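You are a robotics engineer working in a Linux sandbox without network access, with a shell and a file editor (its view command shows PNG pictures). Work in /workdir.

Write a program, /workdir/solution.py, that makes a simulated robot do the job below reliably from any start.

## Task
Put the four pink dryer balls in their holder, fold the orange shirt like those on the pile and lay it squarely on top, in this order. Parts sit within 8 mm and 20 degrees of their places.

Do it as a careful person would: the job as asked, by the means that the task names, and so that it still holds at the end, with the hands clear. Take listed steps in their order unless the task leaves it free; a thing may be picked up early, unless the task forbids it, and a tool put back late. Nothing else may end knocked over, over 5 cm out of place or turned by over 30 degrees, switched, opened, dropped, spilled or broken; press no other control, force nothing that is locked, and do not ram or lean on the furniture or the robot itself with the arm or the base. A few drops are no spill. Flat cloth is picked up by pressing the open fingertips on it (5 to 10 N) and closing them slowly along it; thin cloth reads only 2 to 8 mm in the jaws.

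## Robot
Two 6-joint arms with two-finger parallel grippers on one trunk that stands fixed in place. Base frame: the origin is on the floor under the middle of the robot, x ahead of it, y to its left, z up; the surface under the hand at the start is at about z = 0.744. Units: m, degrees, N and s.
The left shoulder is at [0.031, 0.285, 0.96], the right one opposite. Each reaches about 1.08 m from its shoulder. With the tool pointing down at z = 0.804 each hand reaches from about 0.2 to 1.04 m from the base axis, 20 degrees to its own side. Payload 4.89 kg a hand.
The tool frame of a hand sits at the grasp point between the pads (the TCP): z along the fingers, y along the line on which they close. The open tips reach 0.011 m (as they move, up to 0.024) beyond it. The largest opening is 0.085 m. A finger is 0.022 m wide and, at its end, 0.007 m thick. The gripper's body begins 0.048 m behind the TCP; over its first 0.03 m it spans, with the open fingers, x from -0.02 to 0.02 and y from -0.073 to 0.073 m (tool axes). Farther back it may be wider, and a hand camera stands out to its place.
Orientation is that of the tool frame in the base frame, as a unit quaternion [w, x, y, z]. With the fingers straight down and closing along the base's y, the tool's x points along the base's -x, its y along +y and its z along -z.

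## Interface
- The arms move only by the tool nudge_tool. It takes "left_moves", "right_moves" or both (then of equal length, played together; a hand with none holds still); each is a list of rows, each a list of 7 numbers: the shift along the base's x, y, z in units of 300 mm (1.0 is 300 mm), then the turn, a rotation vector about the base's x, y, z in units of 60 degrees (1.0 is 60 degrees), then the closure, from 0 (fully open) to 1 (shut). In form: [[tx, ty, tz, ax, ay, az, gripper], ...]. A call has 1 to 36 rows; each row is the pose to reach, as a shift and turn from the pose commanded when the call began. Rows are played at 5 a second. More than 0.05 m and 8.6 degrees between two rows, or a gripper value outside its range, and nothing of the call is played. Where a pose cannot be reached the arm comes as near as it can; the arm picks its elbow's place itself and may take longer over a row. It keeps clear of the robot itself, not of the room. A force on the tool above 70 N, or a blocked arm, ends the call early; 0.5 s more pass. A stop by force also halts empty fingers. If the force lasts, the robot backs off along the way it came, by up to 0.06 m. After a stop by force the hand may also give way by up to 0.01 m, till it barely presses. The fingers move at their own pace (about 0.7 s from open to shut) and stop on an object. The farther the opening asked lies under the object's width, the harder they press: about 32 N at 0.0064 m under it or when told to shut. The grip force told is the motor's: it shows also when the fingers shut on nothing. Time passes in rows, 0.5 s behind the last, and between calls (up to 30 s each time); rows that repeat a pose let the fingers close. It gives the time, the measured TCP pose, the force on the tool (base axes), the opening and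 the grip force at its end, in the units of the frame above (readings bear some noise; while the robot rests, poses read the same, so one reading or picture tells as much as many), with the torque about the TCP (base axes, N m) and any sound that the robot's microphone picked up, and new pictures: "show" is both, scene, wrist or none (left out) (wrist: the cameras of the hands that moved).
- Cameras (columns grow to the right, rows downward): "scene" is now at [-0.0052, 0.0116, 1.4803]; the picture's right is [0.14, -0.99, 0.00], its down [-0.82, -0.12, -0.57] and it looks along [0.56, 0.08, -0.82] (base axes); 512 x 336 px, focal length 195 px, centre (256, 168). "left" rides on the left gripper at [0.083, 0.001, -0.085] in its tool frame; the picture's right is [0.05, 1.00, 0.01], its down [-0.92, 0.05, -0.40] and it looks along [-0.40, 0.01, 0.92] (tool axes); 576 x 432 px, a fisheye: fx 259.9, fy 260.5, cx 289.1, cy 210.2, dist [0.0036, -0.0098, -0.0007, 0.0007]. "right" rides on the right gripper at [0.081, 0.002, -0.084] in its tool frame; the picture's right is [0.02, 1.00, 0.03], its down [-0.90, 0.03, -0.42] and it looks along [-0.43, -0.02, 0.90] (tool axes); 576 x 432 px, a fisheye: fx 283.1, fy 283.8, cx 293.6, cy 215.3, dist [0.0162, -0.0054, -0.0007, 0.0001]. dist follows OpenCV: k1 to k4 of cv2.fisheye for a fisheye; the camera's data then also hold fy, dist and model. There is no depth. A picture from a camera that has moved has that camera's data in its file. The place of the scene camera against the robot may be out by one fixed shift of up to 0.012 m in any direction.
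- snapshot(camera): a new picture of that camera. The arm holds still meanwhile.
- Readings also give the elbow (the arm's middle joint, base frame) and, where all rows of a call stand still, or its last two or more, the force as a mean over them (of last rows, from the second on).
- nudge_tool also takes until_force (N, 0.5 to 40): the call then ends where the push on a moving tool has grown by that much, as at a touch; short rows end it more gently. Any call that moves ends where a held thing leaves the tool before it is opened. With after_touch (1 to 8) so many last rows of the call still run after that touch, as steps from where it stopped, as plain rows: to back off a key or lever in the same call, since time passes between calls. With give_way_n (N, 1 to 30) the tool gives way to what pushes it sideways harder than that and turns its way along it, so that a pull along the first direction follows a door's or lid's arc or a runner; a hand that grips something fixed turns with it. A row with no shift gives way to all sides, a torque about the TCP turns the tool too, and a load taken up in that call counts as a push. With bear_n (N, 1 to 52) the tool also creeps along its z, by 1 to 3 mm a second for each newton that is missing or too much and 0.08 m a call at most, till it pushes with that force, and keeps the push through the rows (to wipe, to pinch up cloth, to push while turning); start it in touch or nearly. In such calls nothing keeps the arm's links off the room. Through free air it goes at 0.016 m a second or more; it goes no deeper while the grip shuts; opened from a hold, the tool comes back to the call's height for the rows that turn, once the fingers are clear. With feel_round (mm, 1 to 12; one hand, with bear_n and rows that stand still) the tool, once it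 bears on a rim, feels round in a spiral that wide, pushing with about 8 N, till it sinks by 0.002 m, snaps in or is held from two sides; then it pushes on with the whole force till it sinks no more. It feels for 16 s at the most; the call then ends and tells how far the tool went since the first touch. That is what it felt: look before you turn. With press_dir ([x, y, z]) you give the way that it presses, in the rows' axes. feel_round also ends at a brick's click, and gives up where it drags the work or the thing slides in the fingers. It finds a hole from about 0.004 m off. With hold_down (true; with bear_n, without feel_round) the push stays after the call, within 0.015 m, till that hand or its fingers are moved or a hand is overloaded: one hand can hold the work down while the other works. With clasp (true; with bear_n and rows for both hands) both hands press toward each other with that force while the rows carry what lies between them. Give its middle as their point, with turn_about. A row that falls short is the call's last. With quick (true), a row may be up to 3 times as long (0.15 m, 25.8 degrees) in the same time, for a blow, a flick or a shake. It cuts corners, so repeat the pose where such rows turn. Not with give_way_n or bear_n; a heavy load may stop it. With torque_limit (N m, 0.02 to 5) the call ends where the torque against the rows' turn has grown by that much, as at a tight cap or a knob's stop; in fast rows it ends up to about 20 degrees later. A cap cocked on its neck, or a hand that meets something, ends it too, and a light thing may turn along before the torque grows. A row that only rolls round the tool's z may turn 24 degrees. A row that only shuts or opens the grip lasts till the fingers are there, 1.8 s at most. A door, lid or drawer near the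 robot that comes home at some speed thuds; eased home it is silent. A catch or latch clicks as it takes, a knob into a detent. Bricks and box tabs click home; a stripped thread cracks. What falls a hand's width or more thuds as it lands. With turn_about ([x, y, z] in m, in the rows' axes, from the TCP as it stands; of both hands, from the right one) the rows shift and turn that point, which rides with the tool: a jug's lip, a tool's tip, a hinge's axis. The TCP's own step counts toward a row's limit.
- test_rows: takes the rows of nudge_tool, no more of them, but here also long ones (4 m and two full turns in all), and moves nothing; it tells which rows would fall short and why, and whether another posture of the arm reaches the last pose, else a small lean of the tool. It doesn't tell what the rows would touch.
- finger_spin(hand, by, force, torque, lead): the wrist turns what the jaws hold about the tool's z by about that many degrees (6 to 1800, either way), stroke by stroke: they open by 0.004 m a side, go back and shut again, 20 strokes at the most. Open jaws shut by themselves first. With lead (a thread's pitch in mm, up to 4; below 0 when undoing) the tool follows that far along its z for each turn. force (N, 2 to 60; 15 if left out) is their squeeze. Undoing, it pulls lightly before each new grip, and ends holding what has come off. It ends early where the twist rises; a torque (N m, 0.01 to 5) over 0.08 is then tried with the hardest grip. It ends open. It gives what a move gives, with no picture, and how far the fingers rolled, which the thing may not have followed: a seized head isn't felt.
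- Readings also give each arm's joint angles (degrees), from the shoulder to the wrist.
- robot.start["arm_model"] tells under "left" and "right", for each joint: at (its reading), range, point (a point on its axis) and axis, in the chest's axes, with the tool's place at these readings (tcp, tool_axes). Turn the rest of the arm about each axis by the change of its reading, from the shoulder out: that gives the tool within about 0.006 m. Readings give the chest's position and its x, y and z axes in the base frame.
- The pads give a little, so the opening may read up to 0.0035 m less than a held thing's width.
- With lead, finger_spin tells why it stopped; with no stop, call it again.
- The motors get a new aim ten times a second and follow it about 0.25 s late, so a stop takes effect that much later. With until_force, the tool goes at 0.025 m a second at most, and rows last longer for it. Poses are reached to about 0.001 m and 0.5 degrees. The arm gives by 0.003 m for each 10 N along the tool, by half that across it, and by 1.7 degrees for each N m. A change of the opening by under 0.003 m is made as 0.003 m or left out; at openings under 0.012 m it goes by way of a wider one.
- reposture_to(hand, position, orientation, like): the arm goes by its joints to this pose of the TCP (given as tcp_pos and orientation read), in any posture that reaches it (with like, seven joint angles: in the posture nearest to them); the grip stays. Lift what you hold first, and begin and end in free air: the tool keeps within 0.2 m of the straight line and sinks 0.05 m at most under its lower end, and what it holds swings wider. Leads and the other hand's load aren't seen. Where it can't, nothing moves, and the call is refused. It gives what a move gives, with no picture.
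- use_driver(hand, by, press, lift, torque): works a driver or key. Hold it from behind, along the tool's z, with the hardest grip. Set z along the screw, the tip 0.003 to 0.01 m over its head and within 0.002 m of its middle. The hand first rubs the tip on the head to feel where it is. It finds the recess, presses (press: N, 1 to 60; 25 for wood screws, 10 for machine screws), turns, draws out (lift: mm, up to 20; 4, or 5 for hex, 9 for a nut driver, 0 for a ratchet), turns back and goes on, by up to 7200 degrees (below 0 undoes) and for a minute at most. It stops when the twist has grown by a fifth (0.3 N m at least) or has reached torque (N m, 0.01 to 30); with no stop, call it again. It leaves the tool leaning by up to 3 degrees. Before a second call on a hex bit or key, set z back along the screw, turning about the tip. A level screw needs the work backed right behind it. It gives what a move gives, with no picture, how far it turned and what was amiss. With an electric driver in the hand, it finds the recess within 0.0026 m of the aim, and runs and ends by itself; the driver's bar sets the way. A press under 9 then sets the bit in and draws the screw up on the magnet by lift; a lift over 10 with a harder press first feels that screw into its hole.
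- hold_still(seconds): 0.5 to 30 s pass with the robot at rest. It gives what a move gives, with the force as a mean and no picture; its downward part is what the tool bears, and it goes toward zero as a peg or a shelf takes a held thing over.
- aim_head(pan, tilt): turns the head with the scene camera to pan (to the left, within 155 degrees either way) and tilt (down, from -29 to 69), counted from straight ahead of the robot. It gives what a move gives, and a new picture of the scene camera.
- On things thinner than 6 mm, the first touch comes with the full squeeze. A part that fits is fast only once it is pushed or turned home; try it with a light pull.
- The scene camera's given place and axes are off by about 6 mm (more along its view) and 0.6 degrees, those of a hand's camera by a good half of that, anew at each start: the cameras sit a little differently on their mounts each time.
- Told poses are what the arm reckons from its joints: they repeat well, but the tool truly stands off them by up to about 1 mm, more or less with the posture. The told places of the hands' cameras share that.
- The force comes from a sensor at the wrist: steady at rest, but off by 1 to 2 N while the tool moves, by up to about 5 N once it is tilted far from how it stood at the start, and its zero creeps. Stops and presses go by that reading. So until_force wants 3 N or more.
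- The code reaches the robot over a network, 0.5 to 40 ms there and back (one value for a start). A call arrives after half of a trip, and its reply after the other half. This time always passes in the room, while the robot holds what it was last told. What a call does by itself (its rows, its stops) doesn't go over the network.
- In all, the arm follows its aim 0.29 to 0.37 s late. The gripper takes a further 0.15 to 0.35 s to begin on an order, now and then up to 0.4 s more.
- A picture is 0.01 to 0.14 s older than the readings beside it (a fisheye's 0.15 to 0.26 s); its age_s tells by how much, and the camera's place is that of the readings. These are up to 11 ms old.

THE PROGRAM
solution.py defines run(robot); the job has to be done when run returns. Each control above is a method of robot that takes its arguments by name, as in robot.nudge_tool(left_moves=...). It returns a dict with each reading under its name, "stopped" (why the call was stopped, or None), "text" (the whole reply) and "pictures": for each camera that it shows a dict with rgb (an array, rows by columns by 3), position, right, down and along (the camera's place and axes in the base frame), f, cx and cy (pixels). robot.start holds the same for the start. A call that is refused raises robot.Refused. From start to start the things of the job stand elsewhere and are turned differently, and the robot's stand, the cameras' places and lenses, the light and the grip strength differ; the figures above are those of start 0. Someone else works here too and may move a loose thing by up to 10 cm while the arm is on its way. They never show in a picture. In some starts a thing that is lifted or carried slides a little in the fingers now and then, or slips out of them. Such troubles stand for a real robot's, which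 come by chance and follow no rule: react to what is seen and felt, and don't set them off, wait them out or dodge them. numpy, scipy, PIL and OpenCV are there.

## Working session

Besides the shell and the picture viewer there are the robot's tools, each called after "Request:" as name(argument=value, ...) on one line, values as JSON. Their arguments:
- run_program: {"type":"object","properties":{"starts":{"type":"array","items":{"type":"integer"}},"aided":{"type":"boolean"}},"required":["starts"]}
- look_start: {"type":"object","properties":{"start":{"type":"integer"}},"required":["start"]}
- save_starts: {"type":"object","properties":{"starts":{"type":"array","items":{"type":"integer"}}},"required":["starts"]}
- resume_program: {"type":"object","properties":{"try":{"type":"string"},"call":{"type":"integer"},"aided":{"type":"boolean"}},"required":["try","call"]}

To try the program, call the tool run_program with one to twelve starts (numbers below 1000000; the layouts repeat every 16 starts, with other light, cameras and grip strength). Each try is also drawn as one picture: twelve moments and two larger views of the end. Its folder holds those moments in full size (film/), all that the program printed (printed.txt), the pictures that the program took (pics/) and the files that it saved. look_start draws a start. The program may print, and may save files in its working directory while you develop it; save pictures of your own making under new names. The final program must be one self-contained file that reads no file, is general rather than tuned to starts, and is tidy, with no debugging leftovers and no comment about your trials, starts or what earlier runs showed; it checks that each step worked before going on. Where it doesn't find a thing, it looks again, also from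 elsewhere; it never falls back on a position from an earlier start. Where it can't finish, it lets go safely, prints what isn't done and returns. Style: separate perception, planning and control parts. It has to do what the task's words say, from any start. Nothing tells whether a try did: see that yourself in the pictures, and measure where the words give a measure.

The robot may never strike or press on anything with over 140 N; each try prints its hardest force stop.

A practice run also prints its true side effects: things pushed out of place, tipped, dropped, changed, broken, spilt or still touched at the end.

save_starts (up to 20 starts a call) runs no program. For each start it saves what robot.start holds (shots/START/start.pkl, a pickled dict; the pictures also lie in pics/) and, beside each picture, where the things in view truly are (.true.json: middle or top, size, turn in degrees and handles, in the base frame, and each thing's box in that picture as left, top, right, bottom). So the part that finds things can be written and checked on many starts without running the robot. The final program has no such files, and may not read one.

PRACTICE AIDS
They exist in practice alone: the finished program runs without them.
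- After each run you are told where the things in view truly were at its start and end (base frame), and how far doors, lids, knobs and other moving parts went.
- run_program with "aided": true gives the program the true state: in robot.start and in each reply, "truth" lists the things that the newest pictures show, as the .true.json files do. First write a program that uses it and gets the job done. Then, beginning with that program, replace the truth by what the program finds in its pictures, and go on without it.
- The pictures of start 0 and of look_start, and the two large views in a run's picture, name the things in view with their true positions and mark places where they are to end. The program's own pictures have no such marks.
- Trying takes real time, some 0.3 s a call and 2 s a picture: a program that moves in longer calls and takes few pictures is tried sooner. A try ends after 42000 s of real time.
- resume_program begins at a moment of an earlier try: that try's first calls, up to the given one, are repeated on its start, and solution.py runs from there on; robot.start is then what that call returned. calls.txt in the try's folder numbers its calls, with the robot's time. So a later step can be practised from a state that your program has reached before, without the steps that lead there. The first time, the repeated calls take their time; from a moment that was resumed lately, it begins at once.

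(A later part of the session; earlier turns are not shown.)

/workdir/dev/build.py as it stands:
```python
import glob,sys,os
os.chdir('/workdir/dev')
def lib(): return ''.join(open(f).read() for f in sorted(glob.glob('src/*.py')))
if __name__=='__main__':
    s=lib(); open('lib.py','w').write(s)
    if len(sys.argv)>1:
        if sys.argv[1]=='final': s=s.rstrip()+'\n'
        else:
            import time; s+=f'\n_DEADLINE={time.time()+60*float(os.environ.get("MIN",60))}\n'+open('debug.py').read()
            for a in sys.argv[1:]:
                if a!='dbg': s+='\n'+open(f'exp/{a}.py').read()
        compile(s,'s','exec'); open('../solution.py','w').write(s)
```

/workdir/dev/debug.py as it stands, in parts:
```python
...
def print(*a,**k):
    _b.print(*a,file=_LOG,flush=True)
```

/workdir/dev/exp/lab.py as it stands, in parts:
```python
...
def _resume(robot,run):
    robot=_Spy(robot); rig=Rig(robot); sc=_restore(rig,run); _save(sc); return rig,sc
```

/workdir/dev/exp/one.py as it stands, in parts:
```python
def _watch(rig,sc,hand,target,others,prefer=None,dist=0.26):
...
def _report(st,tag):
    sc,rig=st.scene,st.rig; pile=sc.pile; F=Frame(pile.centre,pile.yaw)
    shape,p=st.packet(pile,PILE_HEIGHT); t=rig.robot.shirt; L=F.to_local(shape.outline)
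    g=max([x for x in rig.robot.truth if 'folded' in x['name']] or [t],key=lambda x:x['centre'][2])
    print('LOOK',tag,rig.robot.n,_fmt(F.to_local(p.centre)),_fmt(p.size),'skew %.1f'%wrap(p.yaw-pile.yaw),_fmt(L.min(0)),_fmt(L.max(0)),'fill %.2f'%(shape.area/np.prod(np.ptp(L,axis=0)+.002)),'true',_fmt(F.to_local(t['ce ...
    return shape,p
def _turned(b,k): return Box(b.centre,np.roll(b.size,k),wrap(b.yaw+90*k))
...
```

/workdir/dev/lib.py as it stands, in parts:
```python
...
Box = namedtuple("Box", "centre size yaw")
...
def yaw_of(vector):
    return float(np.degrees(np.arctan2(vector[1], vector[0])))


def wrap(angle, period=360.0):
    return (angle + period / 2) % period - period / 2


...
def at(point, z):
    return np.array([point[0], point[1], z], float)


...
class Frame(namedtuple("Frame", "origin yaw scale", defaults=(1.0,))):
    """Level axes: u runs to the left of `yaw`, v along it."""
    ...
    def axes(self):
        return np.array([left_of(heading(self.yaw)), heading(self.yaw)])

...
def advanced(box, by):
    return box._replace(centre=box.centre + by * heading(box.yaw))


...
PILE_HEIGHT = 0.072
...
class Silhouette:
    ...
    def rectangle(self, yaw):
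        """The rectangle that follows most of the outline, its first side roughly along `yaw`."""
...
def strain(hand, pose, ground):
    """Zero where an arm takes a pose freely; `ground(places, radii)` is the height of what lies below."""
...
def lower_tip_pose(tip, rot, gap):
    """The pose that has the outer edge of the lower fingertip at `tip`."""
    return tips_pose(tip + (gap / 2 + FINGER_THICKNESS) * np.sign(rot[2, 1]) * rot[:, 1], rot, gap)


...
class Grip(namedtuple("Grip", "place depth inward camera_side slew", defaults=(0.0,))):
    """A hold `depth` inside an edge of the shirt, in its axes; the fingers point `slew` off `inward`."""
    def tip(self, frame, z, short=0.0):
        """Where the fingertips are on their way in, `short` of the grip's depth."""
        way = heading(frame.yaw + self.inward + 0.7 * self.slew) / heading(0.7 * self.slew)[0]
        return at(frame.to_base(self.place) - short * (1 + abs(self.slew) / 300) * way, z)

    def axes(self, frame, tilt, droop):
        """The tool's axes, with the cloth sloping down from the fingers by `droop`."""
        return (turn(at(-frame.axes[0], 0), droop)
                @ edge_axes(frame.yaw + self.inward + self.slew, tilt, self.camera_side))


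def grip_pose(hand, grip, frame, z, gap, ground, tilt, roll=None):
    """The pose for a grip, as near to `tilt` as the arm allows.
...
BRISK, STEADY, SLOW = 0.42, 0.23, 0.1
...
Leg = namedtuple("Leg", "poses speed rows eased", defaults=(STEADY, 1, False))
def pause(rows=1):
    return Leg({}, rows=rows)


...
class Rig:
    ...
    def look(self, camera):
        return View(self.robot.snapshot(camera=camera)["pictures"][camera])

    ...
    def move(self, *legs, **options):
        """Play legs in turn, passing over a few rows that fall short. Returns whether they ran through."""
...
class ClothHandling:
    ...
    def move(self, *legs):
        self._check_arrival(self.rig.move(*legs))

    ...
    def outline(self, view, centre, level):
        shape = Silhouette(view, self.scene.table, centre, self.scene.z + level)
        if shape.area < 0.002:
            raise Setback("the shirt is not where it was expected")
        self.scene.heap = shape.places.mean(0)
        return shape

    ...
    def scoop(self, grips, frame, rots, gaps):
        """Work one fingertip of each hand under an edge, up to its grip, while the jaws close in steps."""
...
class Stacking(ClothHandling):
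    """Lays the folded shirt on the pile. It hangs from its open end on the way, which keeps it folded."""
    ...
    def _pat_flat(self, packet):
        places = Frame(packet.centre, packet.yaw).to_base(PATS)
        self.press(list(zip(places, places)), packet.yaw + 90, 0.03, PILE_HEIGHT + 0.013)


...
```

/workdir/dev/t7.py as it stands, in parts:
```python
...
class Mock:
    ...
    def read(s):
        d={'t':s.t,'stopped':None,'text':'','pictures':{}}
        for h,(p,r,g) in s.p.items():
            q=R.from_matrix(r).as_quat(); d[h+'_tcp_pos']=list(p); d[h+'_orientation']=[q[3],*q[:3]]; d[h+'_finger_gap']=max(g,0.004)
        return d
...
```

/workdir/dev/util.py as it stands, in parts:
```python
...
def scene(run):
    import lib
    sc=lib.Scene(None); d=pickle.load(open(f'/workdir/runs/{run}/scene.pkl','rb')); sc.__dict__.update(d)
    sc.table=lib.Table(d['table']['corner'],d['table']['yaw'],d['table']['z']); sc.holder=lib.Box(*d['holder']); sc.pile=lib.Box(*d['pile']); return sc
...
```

View /workdir/pics/m.png

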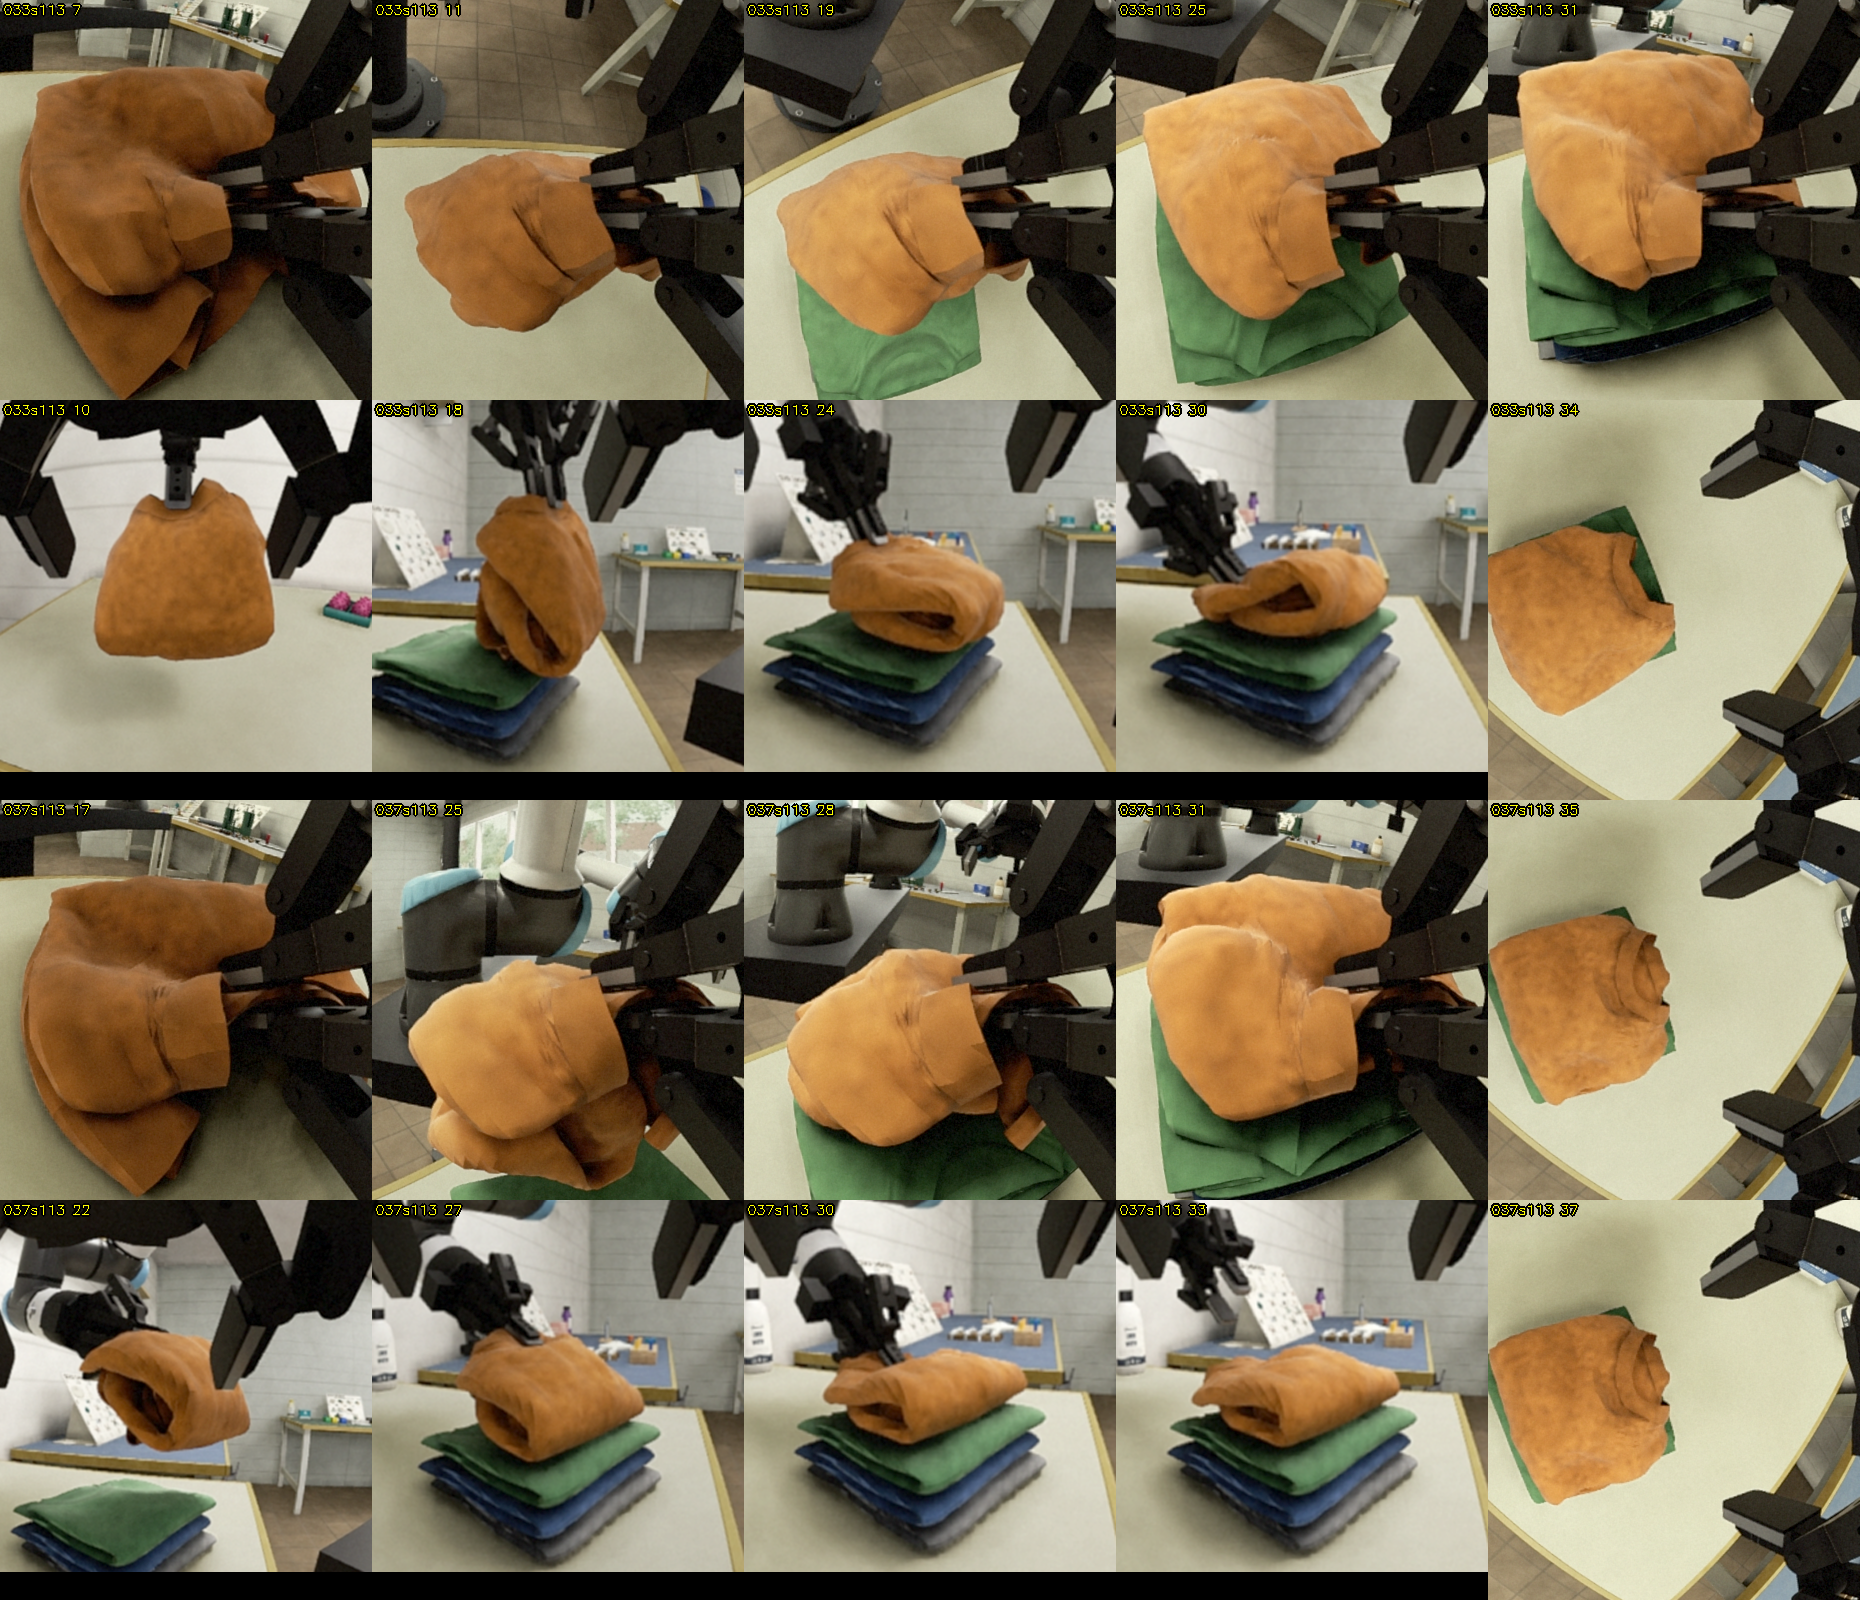

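```bash
cd /workdir/dev; ls -d /workdir/runs/0[0-2]* | sed 's/.*runs\///' | cut -d_ -f1 | uniq -c | tr '\n' ' '; for s in src_011 src_012 src_014 src_015; do echo "## $s"; grep -n -A28 "class Stacking" $s/45_shirt.py | cut -c1-170 | head -40; done 2>/dev/null | head -120; for f in exp/e7.py exp/e8.py exp/e9.py exp/e10.py exp/e13.py; do echo "## $f"; head -c 1500 $f; done
```

```text
      1 002       1 003       3 004      12 005      12 006      12 007       1 008       1 009       1 010      12 011      12 012       4 013      12 014      12 015       1 016       1 017       1 018       1 019       1 020       1 021       1 022      12 023      12 024       1 025       1 026       1 027      12 028       1 029 ## src_011
318:class Stacking(ClothHandling):
319-    """Lays the folded shirt on the pile. It hangs from its open end on the way, which keeps it folded."""
320-
321-    SIDE_DEPTH, COLLAR_DEPTH = 0.036, 0.05
322-
323-    def run(self, shape, packet):
324-        scene = self.scene
325-        pile = self.look_at_pile()
326-        level = scene.z + PILE_HEIGHT
327-        grips = self._side_grips(shape, packet)
328-        if laying_cost(grips, pile._replace(size=packet.size), level, scene.ground) > 0.33:
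329-            hand = nearer_hand(pile.centre)
330-            stopover = plan_stopover(scene.table, scene.room, scene.ground, packet, pile, grips, hand)
331-            self._carry(grips, self.SIDE_DEPTH, packet, stopover, scene.z)
332-            shape, packet = self.packet(stopover)
333-            grips = {hand: collar_grip(hand, packet, self.COLLAR_DEPTH, pile)}
334-        self._carry(grips, self.SIDE_DEPTH if len(grips) == 2 else self.COLLAR_DEPTH, packet,
335-                    pile._replace(size=packet.size), level)
336-        return self.packet(pile, PILE_HEIGHT)
337-
338-    def _side_grips(self, shape, packet):
339-        frame, v = Frame(packet.centre, packet.yaw), packet.size[0] / 2 - 0.038
340-        edges = shape.span(frame, v - 0.01, v + 0.01)
341-        return {hand: side_grip(hand, (edges[hand] - SIDE[hand] * self.SIDE_DEPTH, v), frame,
342-                                self.scene.z, self.scene.ground) for hand in HANDS}
343-
344-    def _carry(self, grips, depth, packet, target, level):
345-        scene = self.scene
346-        frame = Frame(packet.centre, packet.yaw)
## src_012
354:class Stacking(ClothHandling):
355-    """Lays the folded shirt on the pile. It hangs from its open end on the way, which keeps it folded."""
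356-
357-    SIDE_DEPTH, COLLAR_DEPTH, COLLAR_YIELD = 0.03, 0.04, 0.016
358-    BEARABLE_STRAIN = 0.008
359-
360-    def run(self, shape, packet):
361-        scene = self.scene
362-        pile, level = self.look_at_pile(), scene.z + PILE_HEIGHT
363-        grips = self._side_grips(shape, packet)
364-        carry = plan_carry(grips, packet, scene.z, pile, level, scene.ground)
365-        if carry.strain < self.BEARABLE_STRAIN:
366-            self._carry(carry, grips, self.SIDE_DEPTH, packet, pile, level)
367-        else:
368-            hand = nearer_hand(pile.centre)
369-            packet = self._hand_over(grips, packet, hand)
370-            grips = {hand: collar_grip(hand, packet, self.COLLAR_DEPTH, pile)}
371-            target = pile._replace(centre=pile.centre + self.COLLAR_YIELD * heading(pile.yaw))
372-            self._carry(plan_carry(grips, packet, scene.z, target, level, scene.ground),
373-                        grips, self.COLLAR_DEPTH, packet, target, level)
374-        return self._square_up(pile, level)
375-
376-    def _side_grips(self, shape, packet):
377-        frame, v = Frame(packet.centre, packet.yaw), packet.size[0] / 2 - 0.038
378-        edges = shape.span(frame, v - 0.01, v + 0.01)
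379-        return {hand: side_grip(hand, (edges[hand] - SIDE[hand] * self.SIDE_DEPTH, v), frame,
380-                                self.scene.z, self.scene.ground) for hand in HANDS}
381-
382-    def _hand_over(self, grips, packet, hand):
## src_014
378:class Stacking(ClothHandling):
379-    """Lays the folded shirt on the pile. It hangs from its open end on the way, which keeps it folded."""
380-
381-    COLLAR_YIELD = 0.016
382-
383-    def run(self, shape, packet):
384-        """Returns the silhouette and the rectangle of the shirt as it then lies on the pile."""
385-        scene = self.scene
386-        pile, level = self.look_at_pile(), scene.z + PILE_HEIGHT
387-        v = packet.size[0] / 2 - 0.038
388-        edges = shape.span(Frame(packet.centre, packet.yaw), v - 0.01, v + 0.01)
389-        places = {hand: (edges[hand] - SIDE[hand] * SIDE_DEPTH, v) for hand in HANDS}
390-        carry = plan_side_carry(places, packet, scene.z, pile, level, scene.ground)
391-        if carry is None:
392-            hand = nearer_hand(pile.centre)
393-            packet = self._hand_over(places, packet, hand)
394-            target = pile._replace(centre=pile.centre + self.COLLAR_YIELD * heading(pile.yaw))
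395-            carry = plan_carry({hand: collar_grip(hand, packet, pile)}, packet, scene.z, target, level, scene.ground)
396-        if carry is None:
397-            raise Setback("the arms find no way to the pile")
398-        self._carry(carry, packet)
399-        return self.packet(pile, PILE_HEIGHT)
400-
401-    def _hand_over(self, places, packet, hand):
402-        """Lay the packet where the one hand that reaches the pile can take it."""
403-        scene = self.scene
404-        for box in islice(stopovers(scene.table, scene.room, scene.ground, packet, scene.pile, hand), 6):
405-            carry = plan_side_carry(places, packet, scene.z, box, scene.z, scene.ground)
406-            if carry is not None:
## src_015
378:class Stacking(ClothHandling):
379-    """Lays the folded shirt on the pile. It hangs from its open end on the way, which keeps it folded."""
380-
381-    COLLAR_YIELD = 0.016
382-
383-    def run(self, shape, packet):
384-        """Returns the silhouette and the rectangle of the shirt as it then lies on the pile."""
385-        scene = self.scene
386-        pile, level = self.look_at_pile(), scene.z + PILE_HEIGHT
387-        v = packet.size[0] / 2 - 0.038
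388-        edges = shape.span(Frame(packet.centre, packet.yaw), v - 0.01, v + 0.01)
389-        places = {hand: (edges[hand] - SIDE[hand] * SIDE_DEPTH, v) for hand in HANDS}
390-        carry = plan_side_carry(places, packet, scene.z, pile, level, scene.ground)
391-        if carry is None:
392-            hand = nearer_hand(pile.centre)
393-            packet = self._hand_over(places, packet, hand)
394-            target = pile._replace(centre=pile.centre + self.COLLAR_YIELD * heading(pile.yaw))
395-            carry = plan_carry({hand: collar_grip(hand, packet, pile)}, packet, scene.z, target, level, scene.ground)
396-        if carry is None:
397-            raise Setback("the arms find no way to the pile")
398-        self._carry(carry, packet)
399-        return self.packet(pile, PILE_HEIGHT)
400-
401-    def _hand_over(self, places, packet, hand):
402-        """Lay the packet where the one hand that reaches the pile can take it."""
403-        scene = self.scene
404-        for box in islice(stopovers(scene.table, scene.room, scene.ground, packet, scene.pile, hand), 6):
405-            carry = plan_side_carry(places, packet, scene.z, box, scene.z, scene.ground)
406-            if carry is not None:
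## exp/e7.py
VG,PHI=0.05,45
def run(robot):
    try: _run(robot)
    except Stuck as e: print('STUCK',e)
def _peek(rig,hand,target,yaw,dist=0.3,lean=45):
    rot=tool_axes(yaw,lean); view=rot@np.array([-.4,0,.92]); view=turn(at(left_of(heading(yaw)),0),12)@view
    return Pose(target-dist*view-rot@[0.082,0,-0.085],rot,FULL_GAP)
def _run(robot):
    robot=_Spy(robot); rig=Rig(robot); sc=_restore(rig,'007_start8'); U=Unfolding(rig,sc)
    h='right'; pile=Box(np.array([0.497,-0.55]),np.array([.17,.165]),22.8)
    def packet(c,z,yaw):
        rig.travel({h:viewpoint(h,at(c,z),0.29,slant=0.05)._replace(gap=FULL_GAP),'left':U.aside('left')},sc.z+.18,pause(2))
        S=Silhouette(rig.look(h),sc.table,c,z+0.014); B=S.rectangle(yaw); print('PACKET',B,box_distance(B,S.outline).max()); _shirt(robot); return S,B
    S,B=packet(np.array([.79,.015]),sc.z,-6); F=Frame(B.centre,B.yaw); loc=F.to_local(S.places)
    band=loc[np.abs(loc[:,1]-VG)<.01,0]; us={'left':band.max(),'right':band.min()}; depth=0.038
    U.scoop({h:(F.to_base([us[h],VG]),F.yaw-90*SIDE[h],edge_axes(F.yaw-90*SIDE[h],48,-SIDE[h])) for h in HANDS},[0.078,0.06,0.042,0.024],depth)
    snap=lambda:[robot.snapshot(camera=c) for c in HANDS]
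    snap(); g={h:rig.gap(h) for h in HANDS}
    def both(F,v,height,tilt,phi,out=0,gap=None):
        P={}
        for h in HANDS:
            rot=turn(at(-F.axes[0],0),phi)@edge_axes(F.yaw-90*SIDE[h],tilt,-SIDE[h]); tip=at(F.to_base([us[h]+SIDE[h]*(out-depth),v]),sc.z+height)
            P[h]=lower_tip_p## exp/e8.py
VG,PHI=0.05,45
def run(robot):
    try: _run(robot)
    except Stuck as e: print('STUCK',e)
def _peek(rig,hand,target,yaw,dist=0.3,lean=45):
    rot=tool_axes(yaw,lean); view=rot@np.array([-.4,0,.92]); view=turn(at(left_of(heading(yaw)),0),12)@view
    return Pose(target-dist*view-rot@[0.082,0,-0.085],rot,FULL_GAP)
def _run(robot):
    robot=_Spy(robot); rig=Rig(robot); sc=_restore(rig,'007_start8'); U=Unfolding(rig,sc)
    def rows(P): return {h+'_moves':[[*((p.pos-rig.aim[h].pos)/.3).tolist(),*(turn_between(rig.aim[h].rot,p.rot)/60).tolist(),float(1-p.gap/FULL_GAP)] for p in ps] for h,ps in P.items()}
    for tilt in (10,30,48,62):
        for gap in (0,0.06):
            r=robot._r.test_rows(**rows({h:[tips_pose(np.array([.65,SIDE[h]*d,.9]),edge_axes(-90*SIDE[h],tilt,-SIDE[h]),gap) for d in np.arange(.15,0.005,-.01)] for h in HANDS})); print(tilt,gap,r if tilt==10 else r['text'][:330])
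    print(robot._r.test_rows(left_moves=[[0,0,.1,0,0,0,0]]))
    h='right'; pile=Box(np.array([0.497,-0.55]),np.array([.17,.165]),22.8)
    def packet(c,z,yaw):
        rig.travel({h:viewpoint(h,at(c,z),0.29,slant=0.05)._replace(gap=FULL_GAP),'left':U.aside('left')},sc.z+.18,pause(2))
        S=Silhouette(rig.look(h),sc.table,c,z+0.014); B=S.rectangle(yaw); print('PACKET',B,box_distance(B,S.outline).max()); _shirt(robot); return S,B
    S,B=packet(np.array([.79,.015]),sc.z,-6); F=Frame(B.centre,B.yaw); loc=F.to_local(S.places)
    band=loc[np.abs(loc[:,1]-VG)<.01,0]; us={'left':band.max(),'r## exp/e9.py
def _lab(robot):
    rig,sc=_resume(robot,'015_start61'); U=Unfolding(rig,sc); self=Folding(rig,sc)
    goal=plan_fold_frame(sc.table,sc.room); shape,frame=U._flat_shirt(goal.to_base([0,-.03]),goal.yaw)
    half = sc.pile.size.mean() / 2 - self.BULGE
    ends = [find_sleeve_end(shape, frame, SIDE[hand]) for hand in HANDS]
    top, bottom = frame.scale * NECK_POINT[1], frame.scale * HEM_CORNER[1]
    frame = Frame(frame.origin, frame.yaw)
    _stereo(self,frame,0,0,'flat',.32)
    for k,end in enumerate(ends):
        self._fold_side(frame, end, half); _stereo(self,frame,0,0,f'side{k}',.3)
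    shape = self.silhouette(frame.origin, 0.36, 0.01)
    for hand in [hand for hand, u in shape.span(frame, 0.15, 0.25).items() if abs(u) > half + 0.014]:
        self._fold_hem_corner(frame, shape.span(frame, bottom - 0.045, bottom - 0.025)[hand], bottom - 0.035)
    _stereo(self,frame,0,0,'tuck',.3)
    shape = self.silhouette(frame.origin, 0.36, 0.01)
    self._fold_in_half(shape, frame, top, bottom); v=bottom-.083
    _stereo(self,frame,v,0,'half')
    _pat(self,[frame.to_base([a,v+b]) for b in (.05,0,-.05) for a in (.04,-.04)],0,0,.035,.012,frame.yaw); _stereo(self,frame,v,0,'poke')
## exp/e10.py
def _lab(robot):
    rig,sc=_resume(robot,'015_start61'); U=Unfolding(rig,sc); self=Folding(rig,sc); S=Stacking(rig,sc)
    goal=plan_fold_frame(sc.table,sc.room); shape,frame=U._flat_shirt(goal.to_base([0,-.03]),goal.yaw)
    half = sc.pile.size.mean() / 2 - self.BULGE
    ends = [find_sleeve_end(shape, frame, SIDE[hand]) for hand in HANDS]
    top, bottom = frame.scale * NECK_POINT[1], frame.scale * HEM_CORNER[1]
    frame = Frame(frame.origin, frame.yaw)
    for k,end in enumerate(ends):
        self._fold_side(frame, end, half)
    shape = self.silhouette(frame.origin, 0.36, 0.01)
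    for hand in [hand for hand, u in shape.span(frame, 0.15, 0.25).items() if abs(u) > half + 0.014]:
        self._fold_hem_corner(frame, shape.span(frame, bottom - 0.045, bottom - 0.025)[hand], bottom - 0.035)
    _stereo(self,frame,0,0,'tuck',.3)
    _pat(self,[frame.to_base([a,b]) for b in (-.09,-.04,.01,.06,.11,.16) for a in (.03,-.03)],0,68,.05,.005,frame.yaw)
    _stereo(self,frame,0,0,'strip',.3)
    shape = self.silhouette(frame.origin, 0.36, 0.01)
    self._fold_in_half(shape, frame, top, bottom); v=bottom-.083
    _stereo(self,frame,v,0,'half')
    _pat(self,[frame.to_base([a,v+b]) for b in (.06,.02,-.02,-.05) for a in (.03,-.03)],0,68,.05,.007,frame.yaw); _stereo(self,frame,v,0,'pad')
    shape,packet=self.packet(Box(frame.to_base([0, bottom - half]), None, frame.yaw)); fold_flaw(shape,packet,sc.pile)
    stack_flaw(*S.run(shape,packet),sc.pile); F=Frame(sc.pile.centre,sc.pile.yaw); ## exp/e13.py
def _piles(rig,F): 
    t=rig.robot.shirt; print('PILES',[t['centre'] for t in rig.robot.truth if 'shirt' in t['name']][:2],sorted((F.to_local(np.array(t['corners']))*1000).round().tolist(),key=yaw_of),(F.to_local(t['neck'])*1000).round())
def _lab(robot):
    rig,sc=_resume(robot,'019_start61'); self=S=Stacking(rig,sc); F=Frame(sc.pile.centre,sc.pile.yaw)
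    hand='right'; rot=tool_axes(nearest_yaw(hand,F.origin,F.yaw)); z=sc.z+.071
    P=lambda u,v,h,g:{hand:tips_pose(at(F.to_base([u-.007,v-.012]),z+h),rot,g)}
    for sd in (1,-1):
        S.travel(P(sd*.052,.035,.07,0),Leg(P(sd*.052,.035,.004,0),.08),pause(2))
        S.move(Leg(P(sd*.075,.068,.004,0),.04),pause(2)); S.move(Leg(P(sd*.075,.068,.07,0),.1))
    _stereo(self,F,0,.071,'corners'); _piles(rig,F)
    for v in (.015,-.02,-.055):
        S.travel(P(0,v,.06,.02),Leg(P(0,v,.01,.02),.1),pause(1),Leg(P(0,v,.01,.085),rows=4),pause(2)); S.move(Leg(P(0,v,.06,.085),.12))
    _stereo(self,F,0,.071,'spread'); _piles(rig,F)
    _pat(self,[F.to_base(p) for p in ((-.05,.02),(.05,.02),(.025,-.01),(-.025,-.01),(-.025,-.05),(.025,-.05),(0,-.035))],.071,0,.025,.008,F.yaw+90); _stereo(self,F,0,.071,'pat2')
    stack_flaw(*S.packet(sc.pile,PILE_HEIGHT),sc.pile); _piles(rig,F)
```

```bash
cd /workdir/dev; tail -n 22 exp/one.py; head -5 /workdir/runs/037_start113/calls.txt; head -12 /workdir/runs/037_start113/log.txt | cut -c1-200; tail -2 /workdir/runs/037_start113/log.txt | cut -c1-200;  wc -l /workdir/runs/037_start113/calls.txt /workdir/runs/032_start113/calls.txt; ls /workdir/runs/032_start113/pics | tail -14; cat src/30_control.py
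```

```text
def _report(st,tag):
    sc,rig=st.scene,st.rig; pile=sc.pile; F=Frame(pile.centre,pile.yaw)
    shape,p=st.packet(pile,PILE_HEIGHT); t=rig.robot.shirt; L=F.to_local(shape.outline)
    g=max([x for x in rig.robot.truth if 'folded' in x['name']] or [t],key=lambda x:x['centre'][2])
    print('LOOK',tag,rig.robot.n,_fmt(F.to_local(p.centre)),_fmt(p.size),'skew %.1f'%wrap(p.yaw-pile.yaw),_fmt(L.min(0)),_fmt(L.max(0)),'fill %.2f'%(shape.area/np.prod(np.ptp(L,axis=0)+.002)),'true',_fmt(F.to_local(t['centre'])),'top %.3f'%(t['top_z']-sc.z-.071),'pile',_fmt(F.to_local(g['centre'])),sorted((F.to_local(np.array(t['corners']))*1000).round().tolist(),key=yaw_of))
    return shape,p
def _turned(b,k): return Box(b.centre,np.roll(b.size,k),wrap(b.yaw+90*k))
def _try(robot,plan,run='028_start97'):
    rig,sc=_resume(robot,run); self=st=Stacking(rig,sc); hand='right'
    v=rig.look('right'); t=rig.robot.shirt; c=np.array(t['centre'][:2])
    packet=st.outline(v,c,.014).rectangle(yaw_of(np.subtract(t['neck'],t['centre']))); pile=sc.pile
    carry,box=plan(sc,packet)
    self.scoop(carry.grips,Frame(box.centre,box.yaw),carry.rots,(0.08,0.065,0.05,0.035)); rig.look('right')
    self.move(*[Leg(p,SLOW) for p in carry.rising])
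    self.move(*[Leg(p) for p in carry.crossing],pause(1))
    W=_watch(rig,sc,'left',at(pile.centre,sc.z+.12),[p[hand] for p in carry.laying])
    if W: rig.move(Leg({'left':W},BRISK),pause(2)); rig.look('left')
    for p in carry.laying:
        self.move(Leg(p,.08)); rig.look('left'); rig.look('right')
    o,w,r=carry.leaving
    self.move(Leg(o,.03),pause(1),Leg(w,.06),Leg(r,.15)); rig.look('left')
    _report(st,'laid'); return st
1 2.1 s nudge_tool
2 2.2 s snapshot
3 2.2 s snapshot
4 2.3 s snapshot
5 5.1 s nudge_tool
   > rectangle ((0.711,-0.243),(0.174,0.170),-33.432)
   > collar_grip ((0.000,0.033),0.054,180.000,1,0.000)
   > carry {right:((0.000,0.033),0.054,180.000,1,0.000)} [[[70.0, 0.0]], [[60.0, 0.0]], [[50.0, 0.0]]]
Grip(place=array([0.05480337, 0.04220565]), depth=0.03, inward=-90.0, camera_side=-1.0, slew=20.0) Grip(place=array([0.        , 0.03320565]), depth=0.054, inward=180.0, camera_side=1, slew=0.0) [np.f
[2] scoop<_scoop<_try rows=16q dt=4.4 t=354.3 real=4 cpu=0.4 l:[0.785,-0.203,0.779] F[-0.9,2.9,-5.5] g82.1 r:[0.42,-0.58,1.036] F[0.4,0.6,-0.1] g85.1 
[3] scoop<_scoop<_try rows=2 dt=1.7 t=356.0 real=7 l:[0.784,-0.205,0.776] F[-0.7,2.9,-5.6] g60.0 
[4] scoop<_scoop<_try rows=2 dt=1.5 t=357.5 real=18 l:[0.78,-0.21,0.772] F[-0.7,2.7,-5.0] g42.0 
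[5] scoop<_scoop<_try rows=2 dt=1.5 t=359.0 real=31 l:[0.778,-0.215,0.766] F[-0.4,3.8,-3.8] g23.6 
[6] scoop<_scoop<_try rows=1 dt=5.7 t=364.7 real=99 l:[0.778,-0.215,0.766] F[-0.9,3.5,-5.5] g6.8 
[7] _scoop<_try<_lab rows=3 dt=1.3 t=366.0 real=116 l:[0.778,-0.216,0.81] F[-1.1,2.4,-6.9] g6.8 
[8] _scoop<_try<_lab rows=11q dt=3.2 t=369.2 real=156 r:[0.774,-0.285,0.782] F[-1.1,0.1,-0.6] g85.1 
[10] _scoop<_try<_lab rows=6 dt=1.9 t=371.1 real=184 r:[0.721,-0.249,0.783] F[-0.1,-0.1,-0.7] g85.1 
   > rectangle ((0.278,-0.742),(0.155,0.163),-64.297)
LOOK patted 42 (0.005,0.006) (0.155,0.163) skew -2.2 (-0.081,-0.073) (0.088,0.092) fill 0.87 true (0.007,-0.003) top 0.037 pile (0.003,0.005) [[-72.0, -68.0], [79.0, -66.0], [77.0, 77.0], [-69.0, 72.0
 197 /workdir/runs/037_start113/calls.txt
 174 /workdir/runs/032_start113/calls.txt
 371 total
162_right.json
162_right.png
171_right.json
171_right.png
174_right.json
174_right.png
188_right.json
188_right.png
202_right.json
202_right.png
208_right.json
208_right.png
210_right.json
210_right.png
# ======================================================================================
# Control
# ======================================================================================

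ROW_TIME = 0.2
ROW_SHIFT, ROW_TURN = 0.049, 8.4
BRISK, STEADY, SLOW = 0.42, 0.23, 0.1

# A leg takes hands to poses: at a top speed, in at least so many rows, eased or evenly.
Leg = namedtuple("Leg", "poses speed rows eased", defaults=(STEADY, 1, False))


def pause(rows=1):
    return Leg({}, rows=rows)


def rows_apart(a, b):
    """How many of the longest plain rows lie between two poses."""
    return max(distance(a.pos, b.pos) / ROW_SHIFT, np.linalg.norm(turn_between(a.rot, b.rot)) / ROW_TURN)


class Rig:
    """Both arms: moves given as poses in the base frame, readings and pictures."""

    def __init__(self, robot):
        self.robot = robot
        self.reading = robot.start
        self.aim = {hand: self.measured(hand) for hand in HANDS}
        self.track = [dict(self.aim)]

    @property
    def time(self):
        return self.reading["t"]

    def measured(self, hand):
        w, x, y, z = self.reading[hand + "_orientation"]
        return Pose(np.array(self.reading[hand + "_tcp_pos"], float),
                    Rotation.from_quat([x, y, z, w]).as_matrix(), min(self.gap(hand), FULL_GAP))

    def gap(self, hand):
        return float(self.reading[hand + "_finger_gap"])

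    def tips(self, hand):
        return self.aim[hand].pos + tip_reach(self.aim[hand].gap) * self.aim[hand].rot[:, 2]

    def look(self, camera):
        return View(self.robot.snapshot(camera=camera)["pictures"][camera])

    def face(self, point):
        """Turn the head to a point and return what it sees."""
        offset = point - [0.0, 0.0, 1.49]
        tilt = np.clip(-yaw_of((np.hypot(offset[0], offset[1]), offset[2])), -28, 68)
        self.reading = self.robot.aim_head(pan=yaw_of(offset), tilt=float(tilt))
        return View(self.reading["pictures"]["scene"])

    def move(self, *legs, **options):
        """Play legs in turn, passing over a few rows that fall short. Returns whether they ran through."""
        rows, skips = self._rows(legs), 0
        self.track = [dict(self.aim)] + rows
        while rows:
            missed = self._play(rows[:36], options)
            if self.reading["stopped"] or (missed and skips == 4):
                return False
            if missed:
                rest, skips = missed + rows[36:], skips + 1
                rows = self._rows([Leg(row, BRISK) for row in rest[min(skips, len(rest) - 1):]])
            else:
                rows = rows[36:]
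        return True

    def _rows(self, legs):
        hands = [hand for hand in HANDS if any(hand in leg.poses for leg in legs)] or ["left"]
        rows = [{hand: self.aim[hand] for hand in hands}]
        for leg in legs:
            paths = {hand: self._path(hand, rows[-1][hand], leg.poses.get(hand, Pose())) for hand in hands}
            length = max(length for _, length in paths.values()) * (np.pi / 2 if leg.eased else 1)
            count = max(leg.rows, int(np.ceil(length / (leg.speed * ROW_TIME))))
            shares = np.arange(1, count + 1) / count
            if leg.eased:
                shares = (1 - np.cos(np.pi * shares)) / 2
            rows += [{hand: within_reach(hand, paths[hand][0](share)) for hand in hands} for share in shares]
        return rows[1:]

    @staticmethod
    def _path(hand, start, goal):
        """A straight path as a function of its share, and its length with turns counted in."""
        goal = Pose(*(old if new is None else new for old, new in zip(start, goal)))
        axis = np.cross(start.rot[:, 2], goal.rot[:, 2])
        swing = yaw_of((start.rot[:, 2] @ goal.rot[:, 2], np.linalg.norm(axis)))
        twist = yaw_of((turn(axis, swing) @ start.rot).T @ goal.rot[:, 0])

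        def pose(share):
            return Pose(start.pos + share * (goal.pos - start.pos),
                        turn(axis, swing * share) @ start.rot @ turn(UP, twist * share),
                        start.gap + share * (goal.gap - start.gap))

        if abs(twist) > 20:
            rolls = [posture(hand, *pose(share)[:2]).roll for share in np.linspace(0, 1, 9)]
            if np.abs(np.diff(rolls)).max() > 200:
                twist -= 360 * np.sign(twist)
        return pose, max(distance(start.pos, goal.pos), np.hypot(swing, twist) * ROW_SHIFT / ROW_TURN)

    def _play(self, rows, options):
        """One call. Returns the rows that a shortfall left unplayed."""
        options = dict(options)
        for hand in rows[0]:
            start, track = self.aim[hand], [row[hand] for row in rows]
            options[hand + "_moves"] = [
                [*((pose.pos - start.pos) / 0.3).tolist(),
                 *(turn_between(start.rot, pose.rot) / 60).tolist(),
                 float(np.clip(1 - pose.gap / FULL_GAP, 0, 1))] for pose in track]
            if any(rows_apart(a, b) > 1 for a, b in zip([start] + track, track)):
                options["quick"] = True
        self.reading = self.robot.nudge_tool(**options)
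        short = re.search(r"out of reach[^\n]*?rows? (\d+)", self.reading["text"])
        for hand, goal in rows[-1].items():
            here = self.measured(hand)
            gap = rows[min(int(short[1]), len(rows)) - 1][hand].gap if short else goal.gap
            lost = self.reading["stopped"] or short or rows_apart(here, goal) > 0.4
            self.aim[hand] = Pose(here.pos, here.rot, gap) if lost else goal
        arrived = all(rows_apart(self.aim[hand], goal) < 0.4 and self.aim[hand].gap == goal.gap
                      for hand, goal in rows[-1].items())
        return rows[int(short[1]) - 1:] if short and not arrived else []

    def back_off(self):
        """Retrace the last few rows of a move that was held up."""
        apart = [max(rows_apart(self.aim[hand], pose) for hand, pose in row.items()) for row in self.track]
        behind = self.track[:max(np.argmin(apart), 1)][::-1][:3]
        self.move(*[Leg({hand: pose._replace(gap=None) for hand, pose in row.items()}, SLOW) for row in behind])

    def travel(self, poses, clear_z, *then):
        """Take hands to poses, no lower than `clear_z` on the way, and in turn if they would meet."""
        orders = [[poses], *([{hand: poses[hand]} for hand in order] for order in permutations(poses))]
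        ways = [(0.003 * len(order), [leg for goal in order for leg in self._way(goal, clear_z)]) for order in orders]
        return self.move(*cheapest(ways, self._worst_clash)[1], *then)

    def _way(self, poses, clear_z):
        rise, cross = {}, {}
        for hand, pose in poses.items():
            here = self.aim[hand].pos
            if distance(here[:2], pose.pos[:2]) > 0.03:
                if here[2] < clear_z - 0.005:
                    rise[hand] = Pose(at(here, clear_z))
                if pose.pos[2] < clear_z - 0.005:
                    cross[hand] = pose._replace(pos=at(pose.pos, clear_z))
        return [Leg(rise, BRISK)] * bool(rise) + [Leg({**poses, **cross}, BRISK)] + [Leg(poses)] * bool(cross)

    def _worst_clash(self, legs):
        return max(clash(*(arm_spheres(*item) for item in {**self.aim, **row}.items())) for row in self._rows(legs))

    def touch_down(self, hand, depth):
        """Lower a hand till it touches. Returns the fingertips' height, or None."""
        if self.move(Leg({hand: Pose(self.aim[hand].pos - depth * UP)}, 0.02), until_force=3.5):
            return None
        return self.measured(hand).pos[2] - tip_reach(self.gap(hand))
```

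```bash
cd /workdir/dev; sed -n 152,159p /workdir/runs/037_start113/calls.txt; cat > exp/e40.py <<'E'
def _fold_poses(sc,packet,depth=.035,yld=0.0):
    a,b=_turned(packet,2),advanced(_turned(sc.pile,2),yld); A,B=Frame(a.centre,a.yaw),Frame(b.centre,b.yaw); L=a.size[0]; zp=sc.z+PILE_HEIGHT
    out=[]
    for side in (1,-1):
        g=Grip(np.array([0.,L/2-depth]),depth,180.,side)
        def P(F,back,z,tilt,gap=0.0): return lower_tip_pose(g._replace(place=g.place-[0,back]).tip(F,z),g.axes(F,tilt,0),max(gap,.01))._replace(gap=gap)
        rising=[P(A,.03,sc.z+.07,35),P(A,.11,sc.z+.15,10),P(A,.14,zp+.19,0)]
        def mid(s): return Frame(A.origin+s*(B.origin-A.origin),A.yaw+s*wrap(B.yaw-A.yaw))
        crossing=[P(mid(s),.14+.02*s,zp+.19,0) for s in (1-np.cos(np.linspace(0,np.pi,40)[1:]))/2]
        laying=[P(B,.16,zp+.15,0),P(B,.11,zp+.13,0),P(B,.06,zp+.095,5),P(B,.015,zp+.05,5),P(B,0,zp+.012,5)]
        leaving=[P(B,-.03,zp+.008,5,.05),P(B,-.03,zp+.08,5,.05)]
        s=[round(strain('right',p,sc.ground),3) for p in [grip_pose('right',g,A,sc.z,.024,sc.ground,48)]+rising+crossing[::6]+laying+leaving]; print(side,s)
        out.append((max(s),side,g,A,rising,crossing,laying,leaving))
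    return min(out,key=lambda o:o[0])[2:]
def _lab(robot):
    rig,sc=_resume(robot,'028_start97'); self=st=Stacking(rig,sc); hand='right'
    v=rig.look('right'); t=rig.robot.shirt; c=np.array(t['centre'][:2])
    packet=st.outline(v,c,.014).rectangle(yaw_of(np.subtract(t['neck'],t['centre']))); pile=sc.pile
    g,A,rising,crossing,laying,leaving=_fold_poses(sc,packet)
    self.scoop({hand:g},A,{hand:grip_pose(hand,g,A,sc.z,.024,sc.ground,48).rot},(.085,.07,.05,.03)); rig.look('right')
    self.move(*[Leg({hand:p},SLOW) for p in rising]); rig.look('right')
    self.move(*[Leg({hand:p}) for p in crossing],pause(1))
    W=_watch(rig,sc,'left',at(pile.centre,sc.z+.12),laying)
    if W: rig.move(Leg({'left':W},BRISK),pause(2)); rig.look('left')
    for p in laying+leaving:
        self.move(Leg({hand:p},.08)); rig.look('left'); rig.look('right')
    shape,p=_report(st,'laid'); st._pat_flat(p); _report(st,'patted')
E
cat exp/labrun.py; MIN=150 python3 build.py pre lab one e40 labrun; cat > t47.py <<'E'
import sys; from util import *; import lib; from lib import *
exec(open('exp/one.py').read()); exec(open(f'exp/{sys.argv[1]}.py').read())
sc=scene('028_start97'); print(sc.pile); _fold_poses(sc,Box(np.array([.711,-.243]),np.array([.174,.17]),-33.4))
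E
python3 t47.py e40
```

```text
152 344.0 s nudge_tool
153 346.4 s nudge_tool
154 349.9 s nudge_tool
155 349.9 s snapshot
156 350.0 s snapshot
157 354.3 s nudge_tool
158 356.0 s nudge_tool
159 357.5 s nudge_tool
def run(robot):
    import traceback
    try: _lab(robot)
    except Exception: print(traceback.format_exc())
Box(centre=array([ 0.27051248, -0.73909318]), size=array([0.1713293 , 0.16726048]), yaw=np.float64(-62.130045412213235))
1 [0.0, 0.0, 0.0, 0.0, 0.0, 0.0, 0.0, 0.0, 0.0, 0.0, 0.0, 0.0, 0.0, 0.0, 0.0, 0.0, 0.0, 0.0]
-1 [0.0, 0.0, 0.0, 0.0, 0.0, 0.0, 0.0, 0.0, 0.0, 0.0, 0.0, 0.0, 0.0, 0.0, 0.0, 0.0, 0.0, 0.0]
```

Request:
resume_program(try="032_start113", call=155, aided=true)

```text
start 113: the program ran to its end; ended at 399 s after 36 calls; force stops 0; side effects: none; picture: runs/040_start113/film.png
truly, at the start (base frame, m): ball holder middle [0.713, -0.719, 0.749], turned 107.0 degrees; dryer ball middle [0.573, -0.56, 0.761], turned -115.0 degrees; dryer ball middle [0.373, -0.556, 0.761], turned 138.0 degrees; dryer ball middle [0.481, -0.599, 0.761], turned -22.0 degrees; dryer ball middle [0.409, -0.36, 0.761], turned -51.0 degrees; orange toddler shirt middle [0.709, -0.17, 0.76], its own corners (two of the hem, then the upper outer ends) [[0.644, -0.11, 0.738], [0.707, -0.07, 0.739], [0.787, -0.132, 0.739], [0.717, -0.237, 0.738]], the middle of its top edge [0.796, -0.181, 0.752], 20% lying open; folded toddler shirt middle [0.274, -0.743, 0.796]; folded toddler shirt middle [0.28, -0.741, 0.772]; folded toddler shirt middle [0.271, -0.739, 0.748]
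truly, at the end (base frame, m): ball holder middle [0.713, -0.719, 0.749], turned 107.0 degrees; dryer ball middle [0.753, -0.735, 0.765], turned -120.0 degrees; dryer ball middle [0.695, -0.758, 0.765], turned -177.0 degrees; dryer ball middle [0.736, -0.686, 0.765], turned -13.0 degrees; dryer ball middle [0.68, -0.702, 0.765], turned -66.0 degrees; orange toddler shirt middle [0.267, -0.726, 0.819], its own corners (two of the hem, then the upper outer ends) [[0.271, -0.68, 0.81], [0.36, -0.801, 0.804], [0.262, -0.765, 0.813], [0.285, -0.764, 0.815]], the middle of its top edge [0.288, -0.811, 0.824], 20% lying open; folded toddler shirt middle [0.274, -0.742, 0.793]; folded toddler shirt middle [0.28, -0.74, 0.77]; folded toddler shirt middle [0.271, -0.739, 0.747]
```

```bash
cd /workdir/dev; cut -c1-260 /workdir/runs/040_start113/log.txt; ls /workdir/runs/040_start113/*.pkl | sed 's/.*\/v//' | tr '\n' ' '
```

```text
1 [0.0, 0.0, 0.0, 0.0, 0.0, 0.0, 0.0, 0.0, 0.0, 0.0, 0.0, 0.0, 0.0, 0.0, 0.0, 0.0, 0.0, 0.0]
-1 [0.0, 0.0, 0.0, 0.0, 0.0, 0.0, 0.0, 0.0, 0.0, 0.0, 0.0, 0.0, 0.0, 0.0, 0.0, 0.0, 0.0, 0.0]
[2] scoop<_lab<run rows=15q dt=3.9 t=353.8 real=3186 l:[0.42,0.58,1.036] F[0.4,-0.4,-0.2] g84.7 r:[0.654,-0.205,0.78] F[0.6,0.6,0.8] g85.1 
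[3] scoop<_lab<run rows=2 dt=1.5 t=355.3 real=3197 r:[0.658,-0.208,0.778] F[0.6,-0.1,0.9] g70.5 
[4] scoop<_lab<run rows=2 dt=5.9 t=361.2 real=3288 r:[0.661,-0.21,0.774] F[0.1,0.5,1.0] g50.3 
[5] scoop<_lab<run rows=2 dt=1.9 t=363.1 real=3323 r:[0.665,-0.213,0.769] F[0.2,0.3,1.8] g27.9 
[6] scoop<_lab<run rows=1 dt=2.4 t=365.5 real=3381 r:[0.665,-0.213,0.77] F[0.5,-0.3,3.7] g12.3 
[8] _lab<run<<module> rows=18 dt=4.4 t=369.9 real=3486 r:[0.785,-0.292,1.023] F[0.2,0.8,-1.0] g12.0 
[10] _lab<run<<module> rows=36 dt=7.9 t=377.8 real=3734 r:[0.328,-0.827,1.023] F[0.8,0.9,-0.9] g11.6 
[11] _lab<run<<module> rows=4 dt=1.5 t=379.3 real=3769 r:[0.321,-0.835,1.023] F[0.1,0.5,-0.3] g11.6 
WATCH (-110, np.float64(0.32000000000000006))
[12] _lab<run<<module> rows=16q dt=4.1 t=383.4 real=3859 l:[0.339,-0.549,0.964] F[-0.5,2.5,-5.0] g84.7 
[14] _lab<run<<module> rows=3 dt=1.4 t=384.8 real=3899 r:[0.321,-0.834,0.983] F[0.4,0.6,-0.1] g11.6 
[17] _lab<run<<module> rows=4 dt=1.6 t=386.4 real=3958 r:[0.298,-0.791,0.963] F[0.5,-0.2,-0.2] g11.6 
[20] _lab<run<<module> rows=4 dt=1.8 t=388.2 real=4025 r:[0.279,-0.755,0.929] F[0.3,0.0,0.5] g11.6 
[23] _lab<run<<module> rows=4 dt=1.6 t=389.8 real=4082 r:[0.258,-0.715,0.884] F[0.9,0.1,0.6] g11.6 
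[26] _lab<run<<module> rows=3 dt=1.4 t=391.2 real=4129 r:[0.251,-0.702,0.847] F[0.5,-0.1,1.7] g11.6 
[29] _lab<run<<module> rows=1 dt=1.7 t=392.9 real=4171 r:[0.247,-0.693,0.84] F[0.2,0.4,1.4] g49.6 
[32] _lab<run<<module> rows=5 dt=1.8 t=394.7 real=4199 r:[0.246,-0.693,0.912] F[0.4,0.4,0.1] g49.6 
[35] view<packet<_report rows=16q dt=4.2 t=398.9 real=4203 l:[0.419,0.58,1.036] F[0.1,-0.2,-0.3] g84.7 r:[0.283,-0.792,1.005] F[-0.1,0.5,0.1] g85.1 
Traceback (most recent call last):
  File "solution.py", line 2355, in run
    try: _lab(robot)
         ~~~~^^^^^^^
  File "solution.py", line 2351, in _lab
    shape,p=_report(st,'laid'); st._pat_flat(p); _report(st,'patted')
            ~~~~~~~^^^^^^^^^^^
  File "solution.py", line 2306, in _report
    print('LOOK',tag,rig.robot.n,_fmt(F.to_local(p.centre)),_fmt(p.size),'skew %.1f'%wrap(p.yaw-pile.yaw),_fmt(L.min(0)),_fmt(L.max(0)),'fill %.2f'%(shape.area/np.prod(np.ptp(L,axis=0)+.002)),'true',_fmt(F.to_local(t['centre'])),'top %.3f'%(t['top_z']-sc.z-.07
                                 ^^^^
NameError: name '_fmt' is not defined

/workdir/runs/040_start113/scene.pkl 001_right.pkl 007_right.pkl 009_right.pkl 013_left.pkl 015_left.pkl 016_right.pkl 018_left.pkl 019_right.pkl 021_left.pkl 022_right.pkl 024_left.pkl 025_right.pkl 027_left.pkl 028_right.pkl 030_left.pkl 031_right.pkl 033_left.pkl 034_right.pkl 036_right.pkl 
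```

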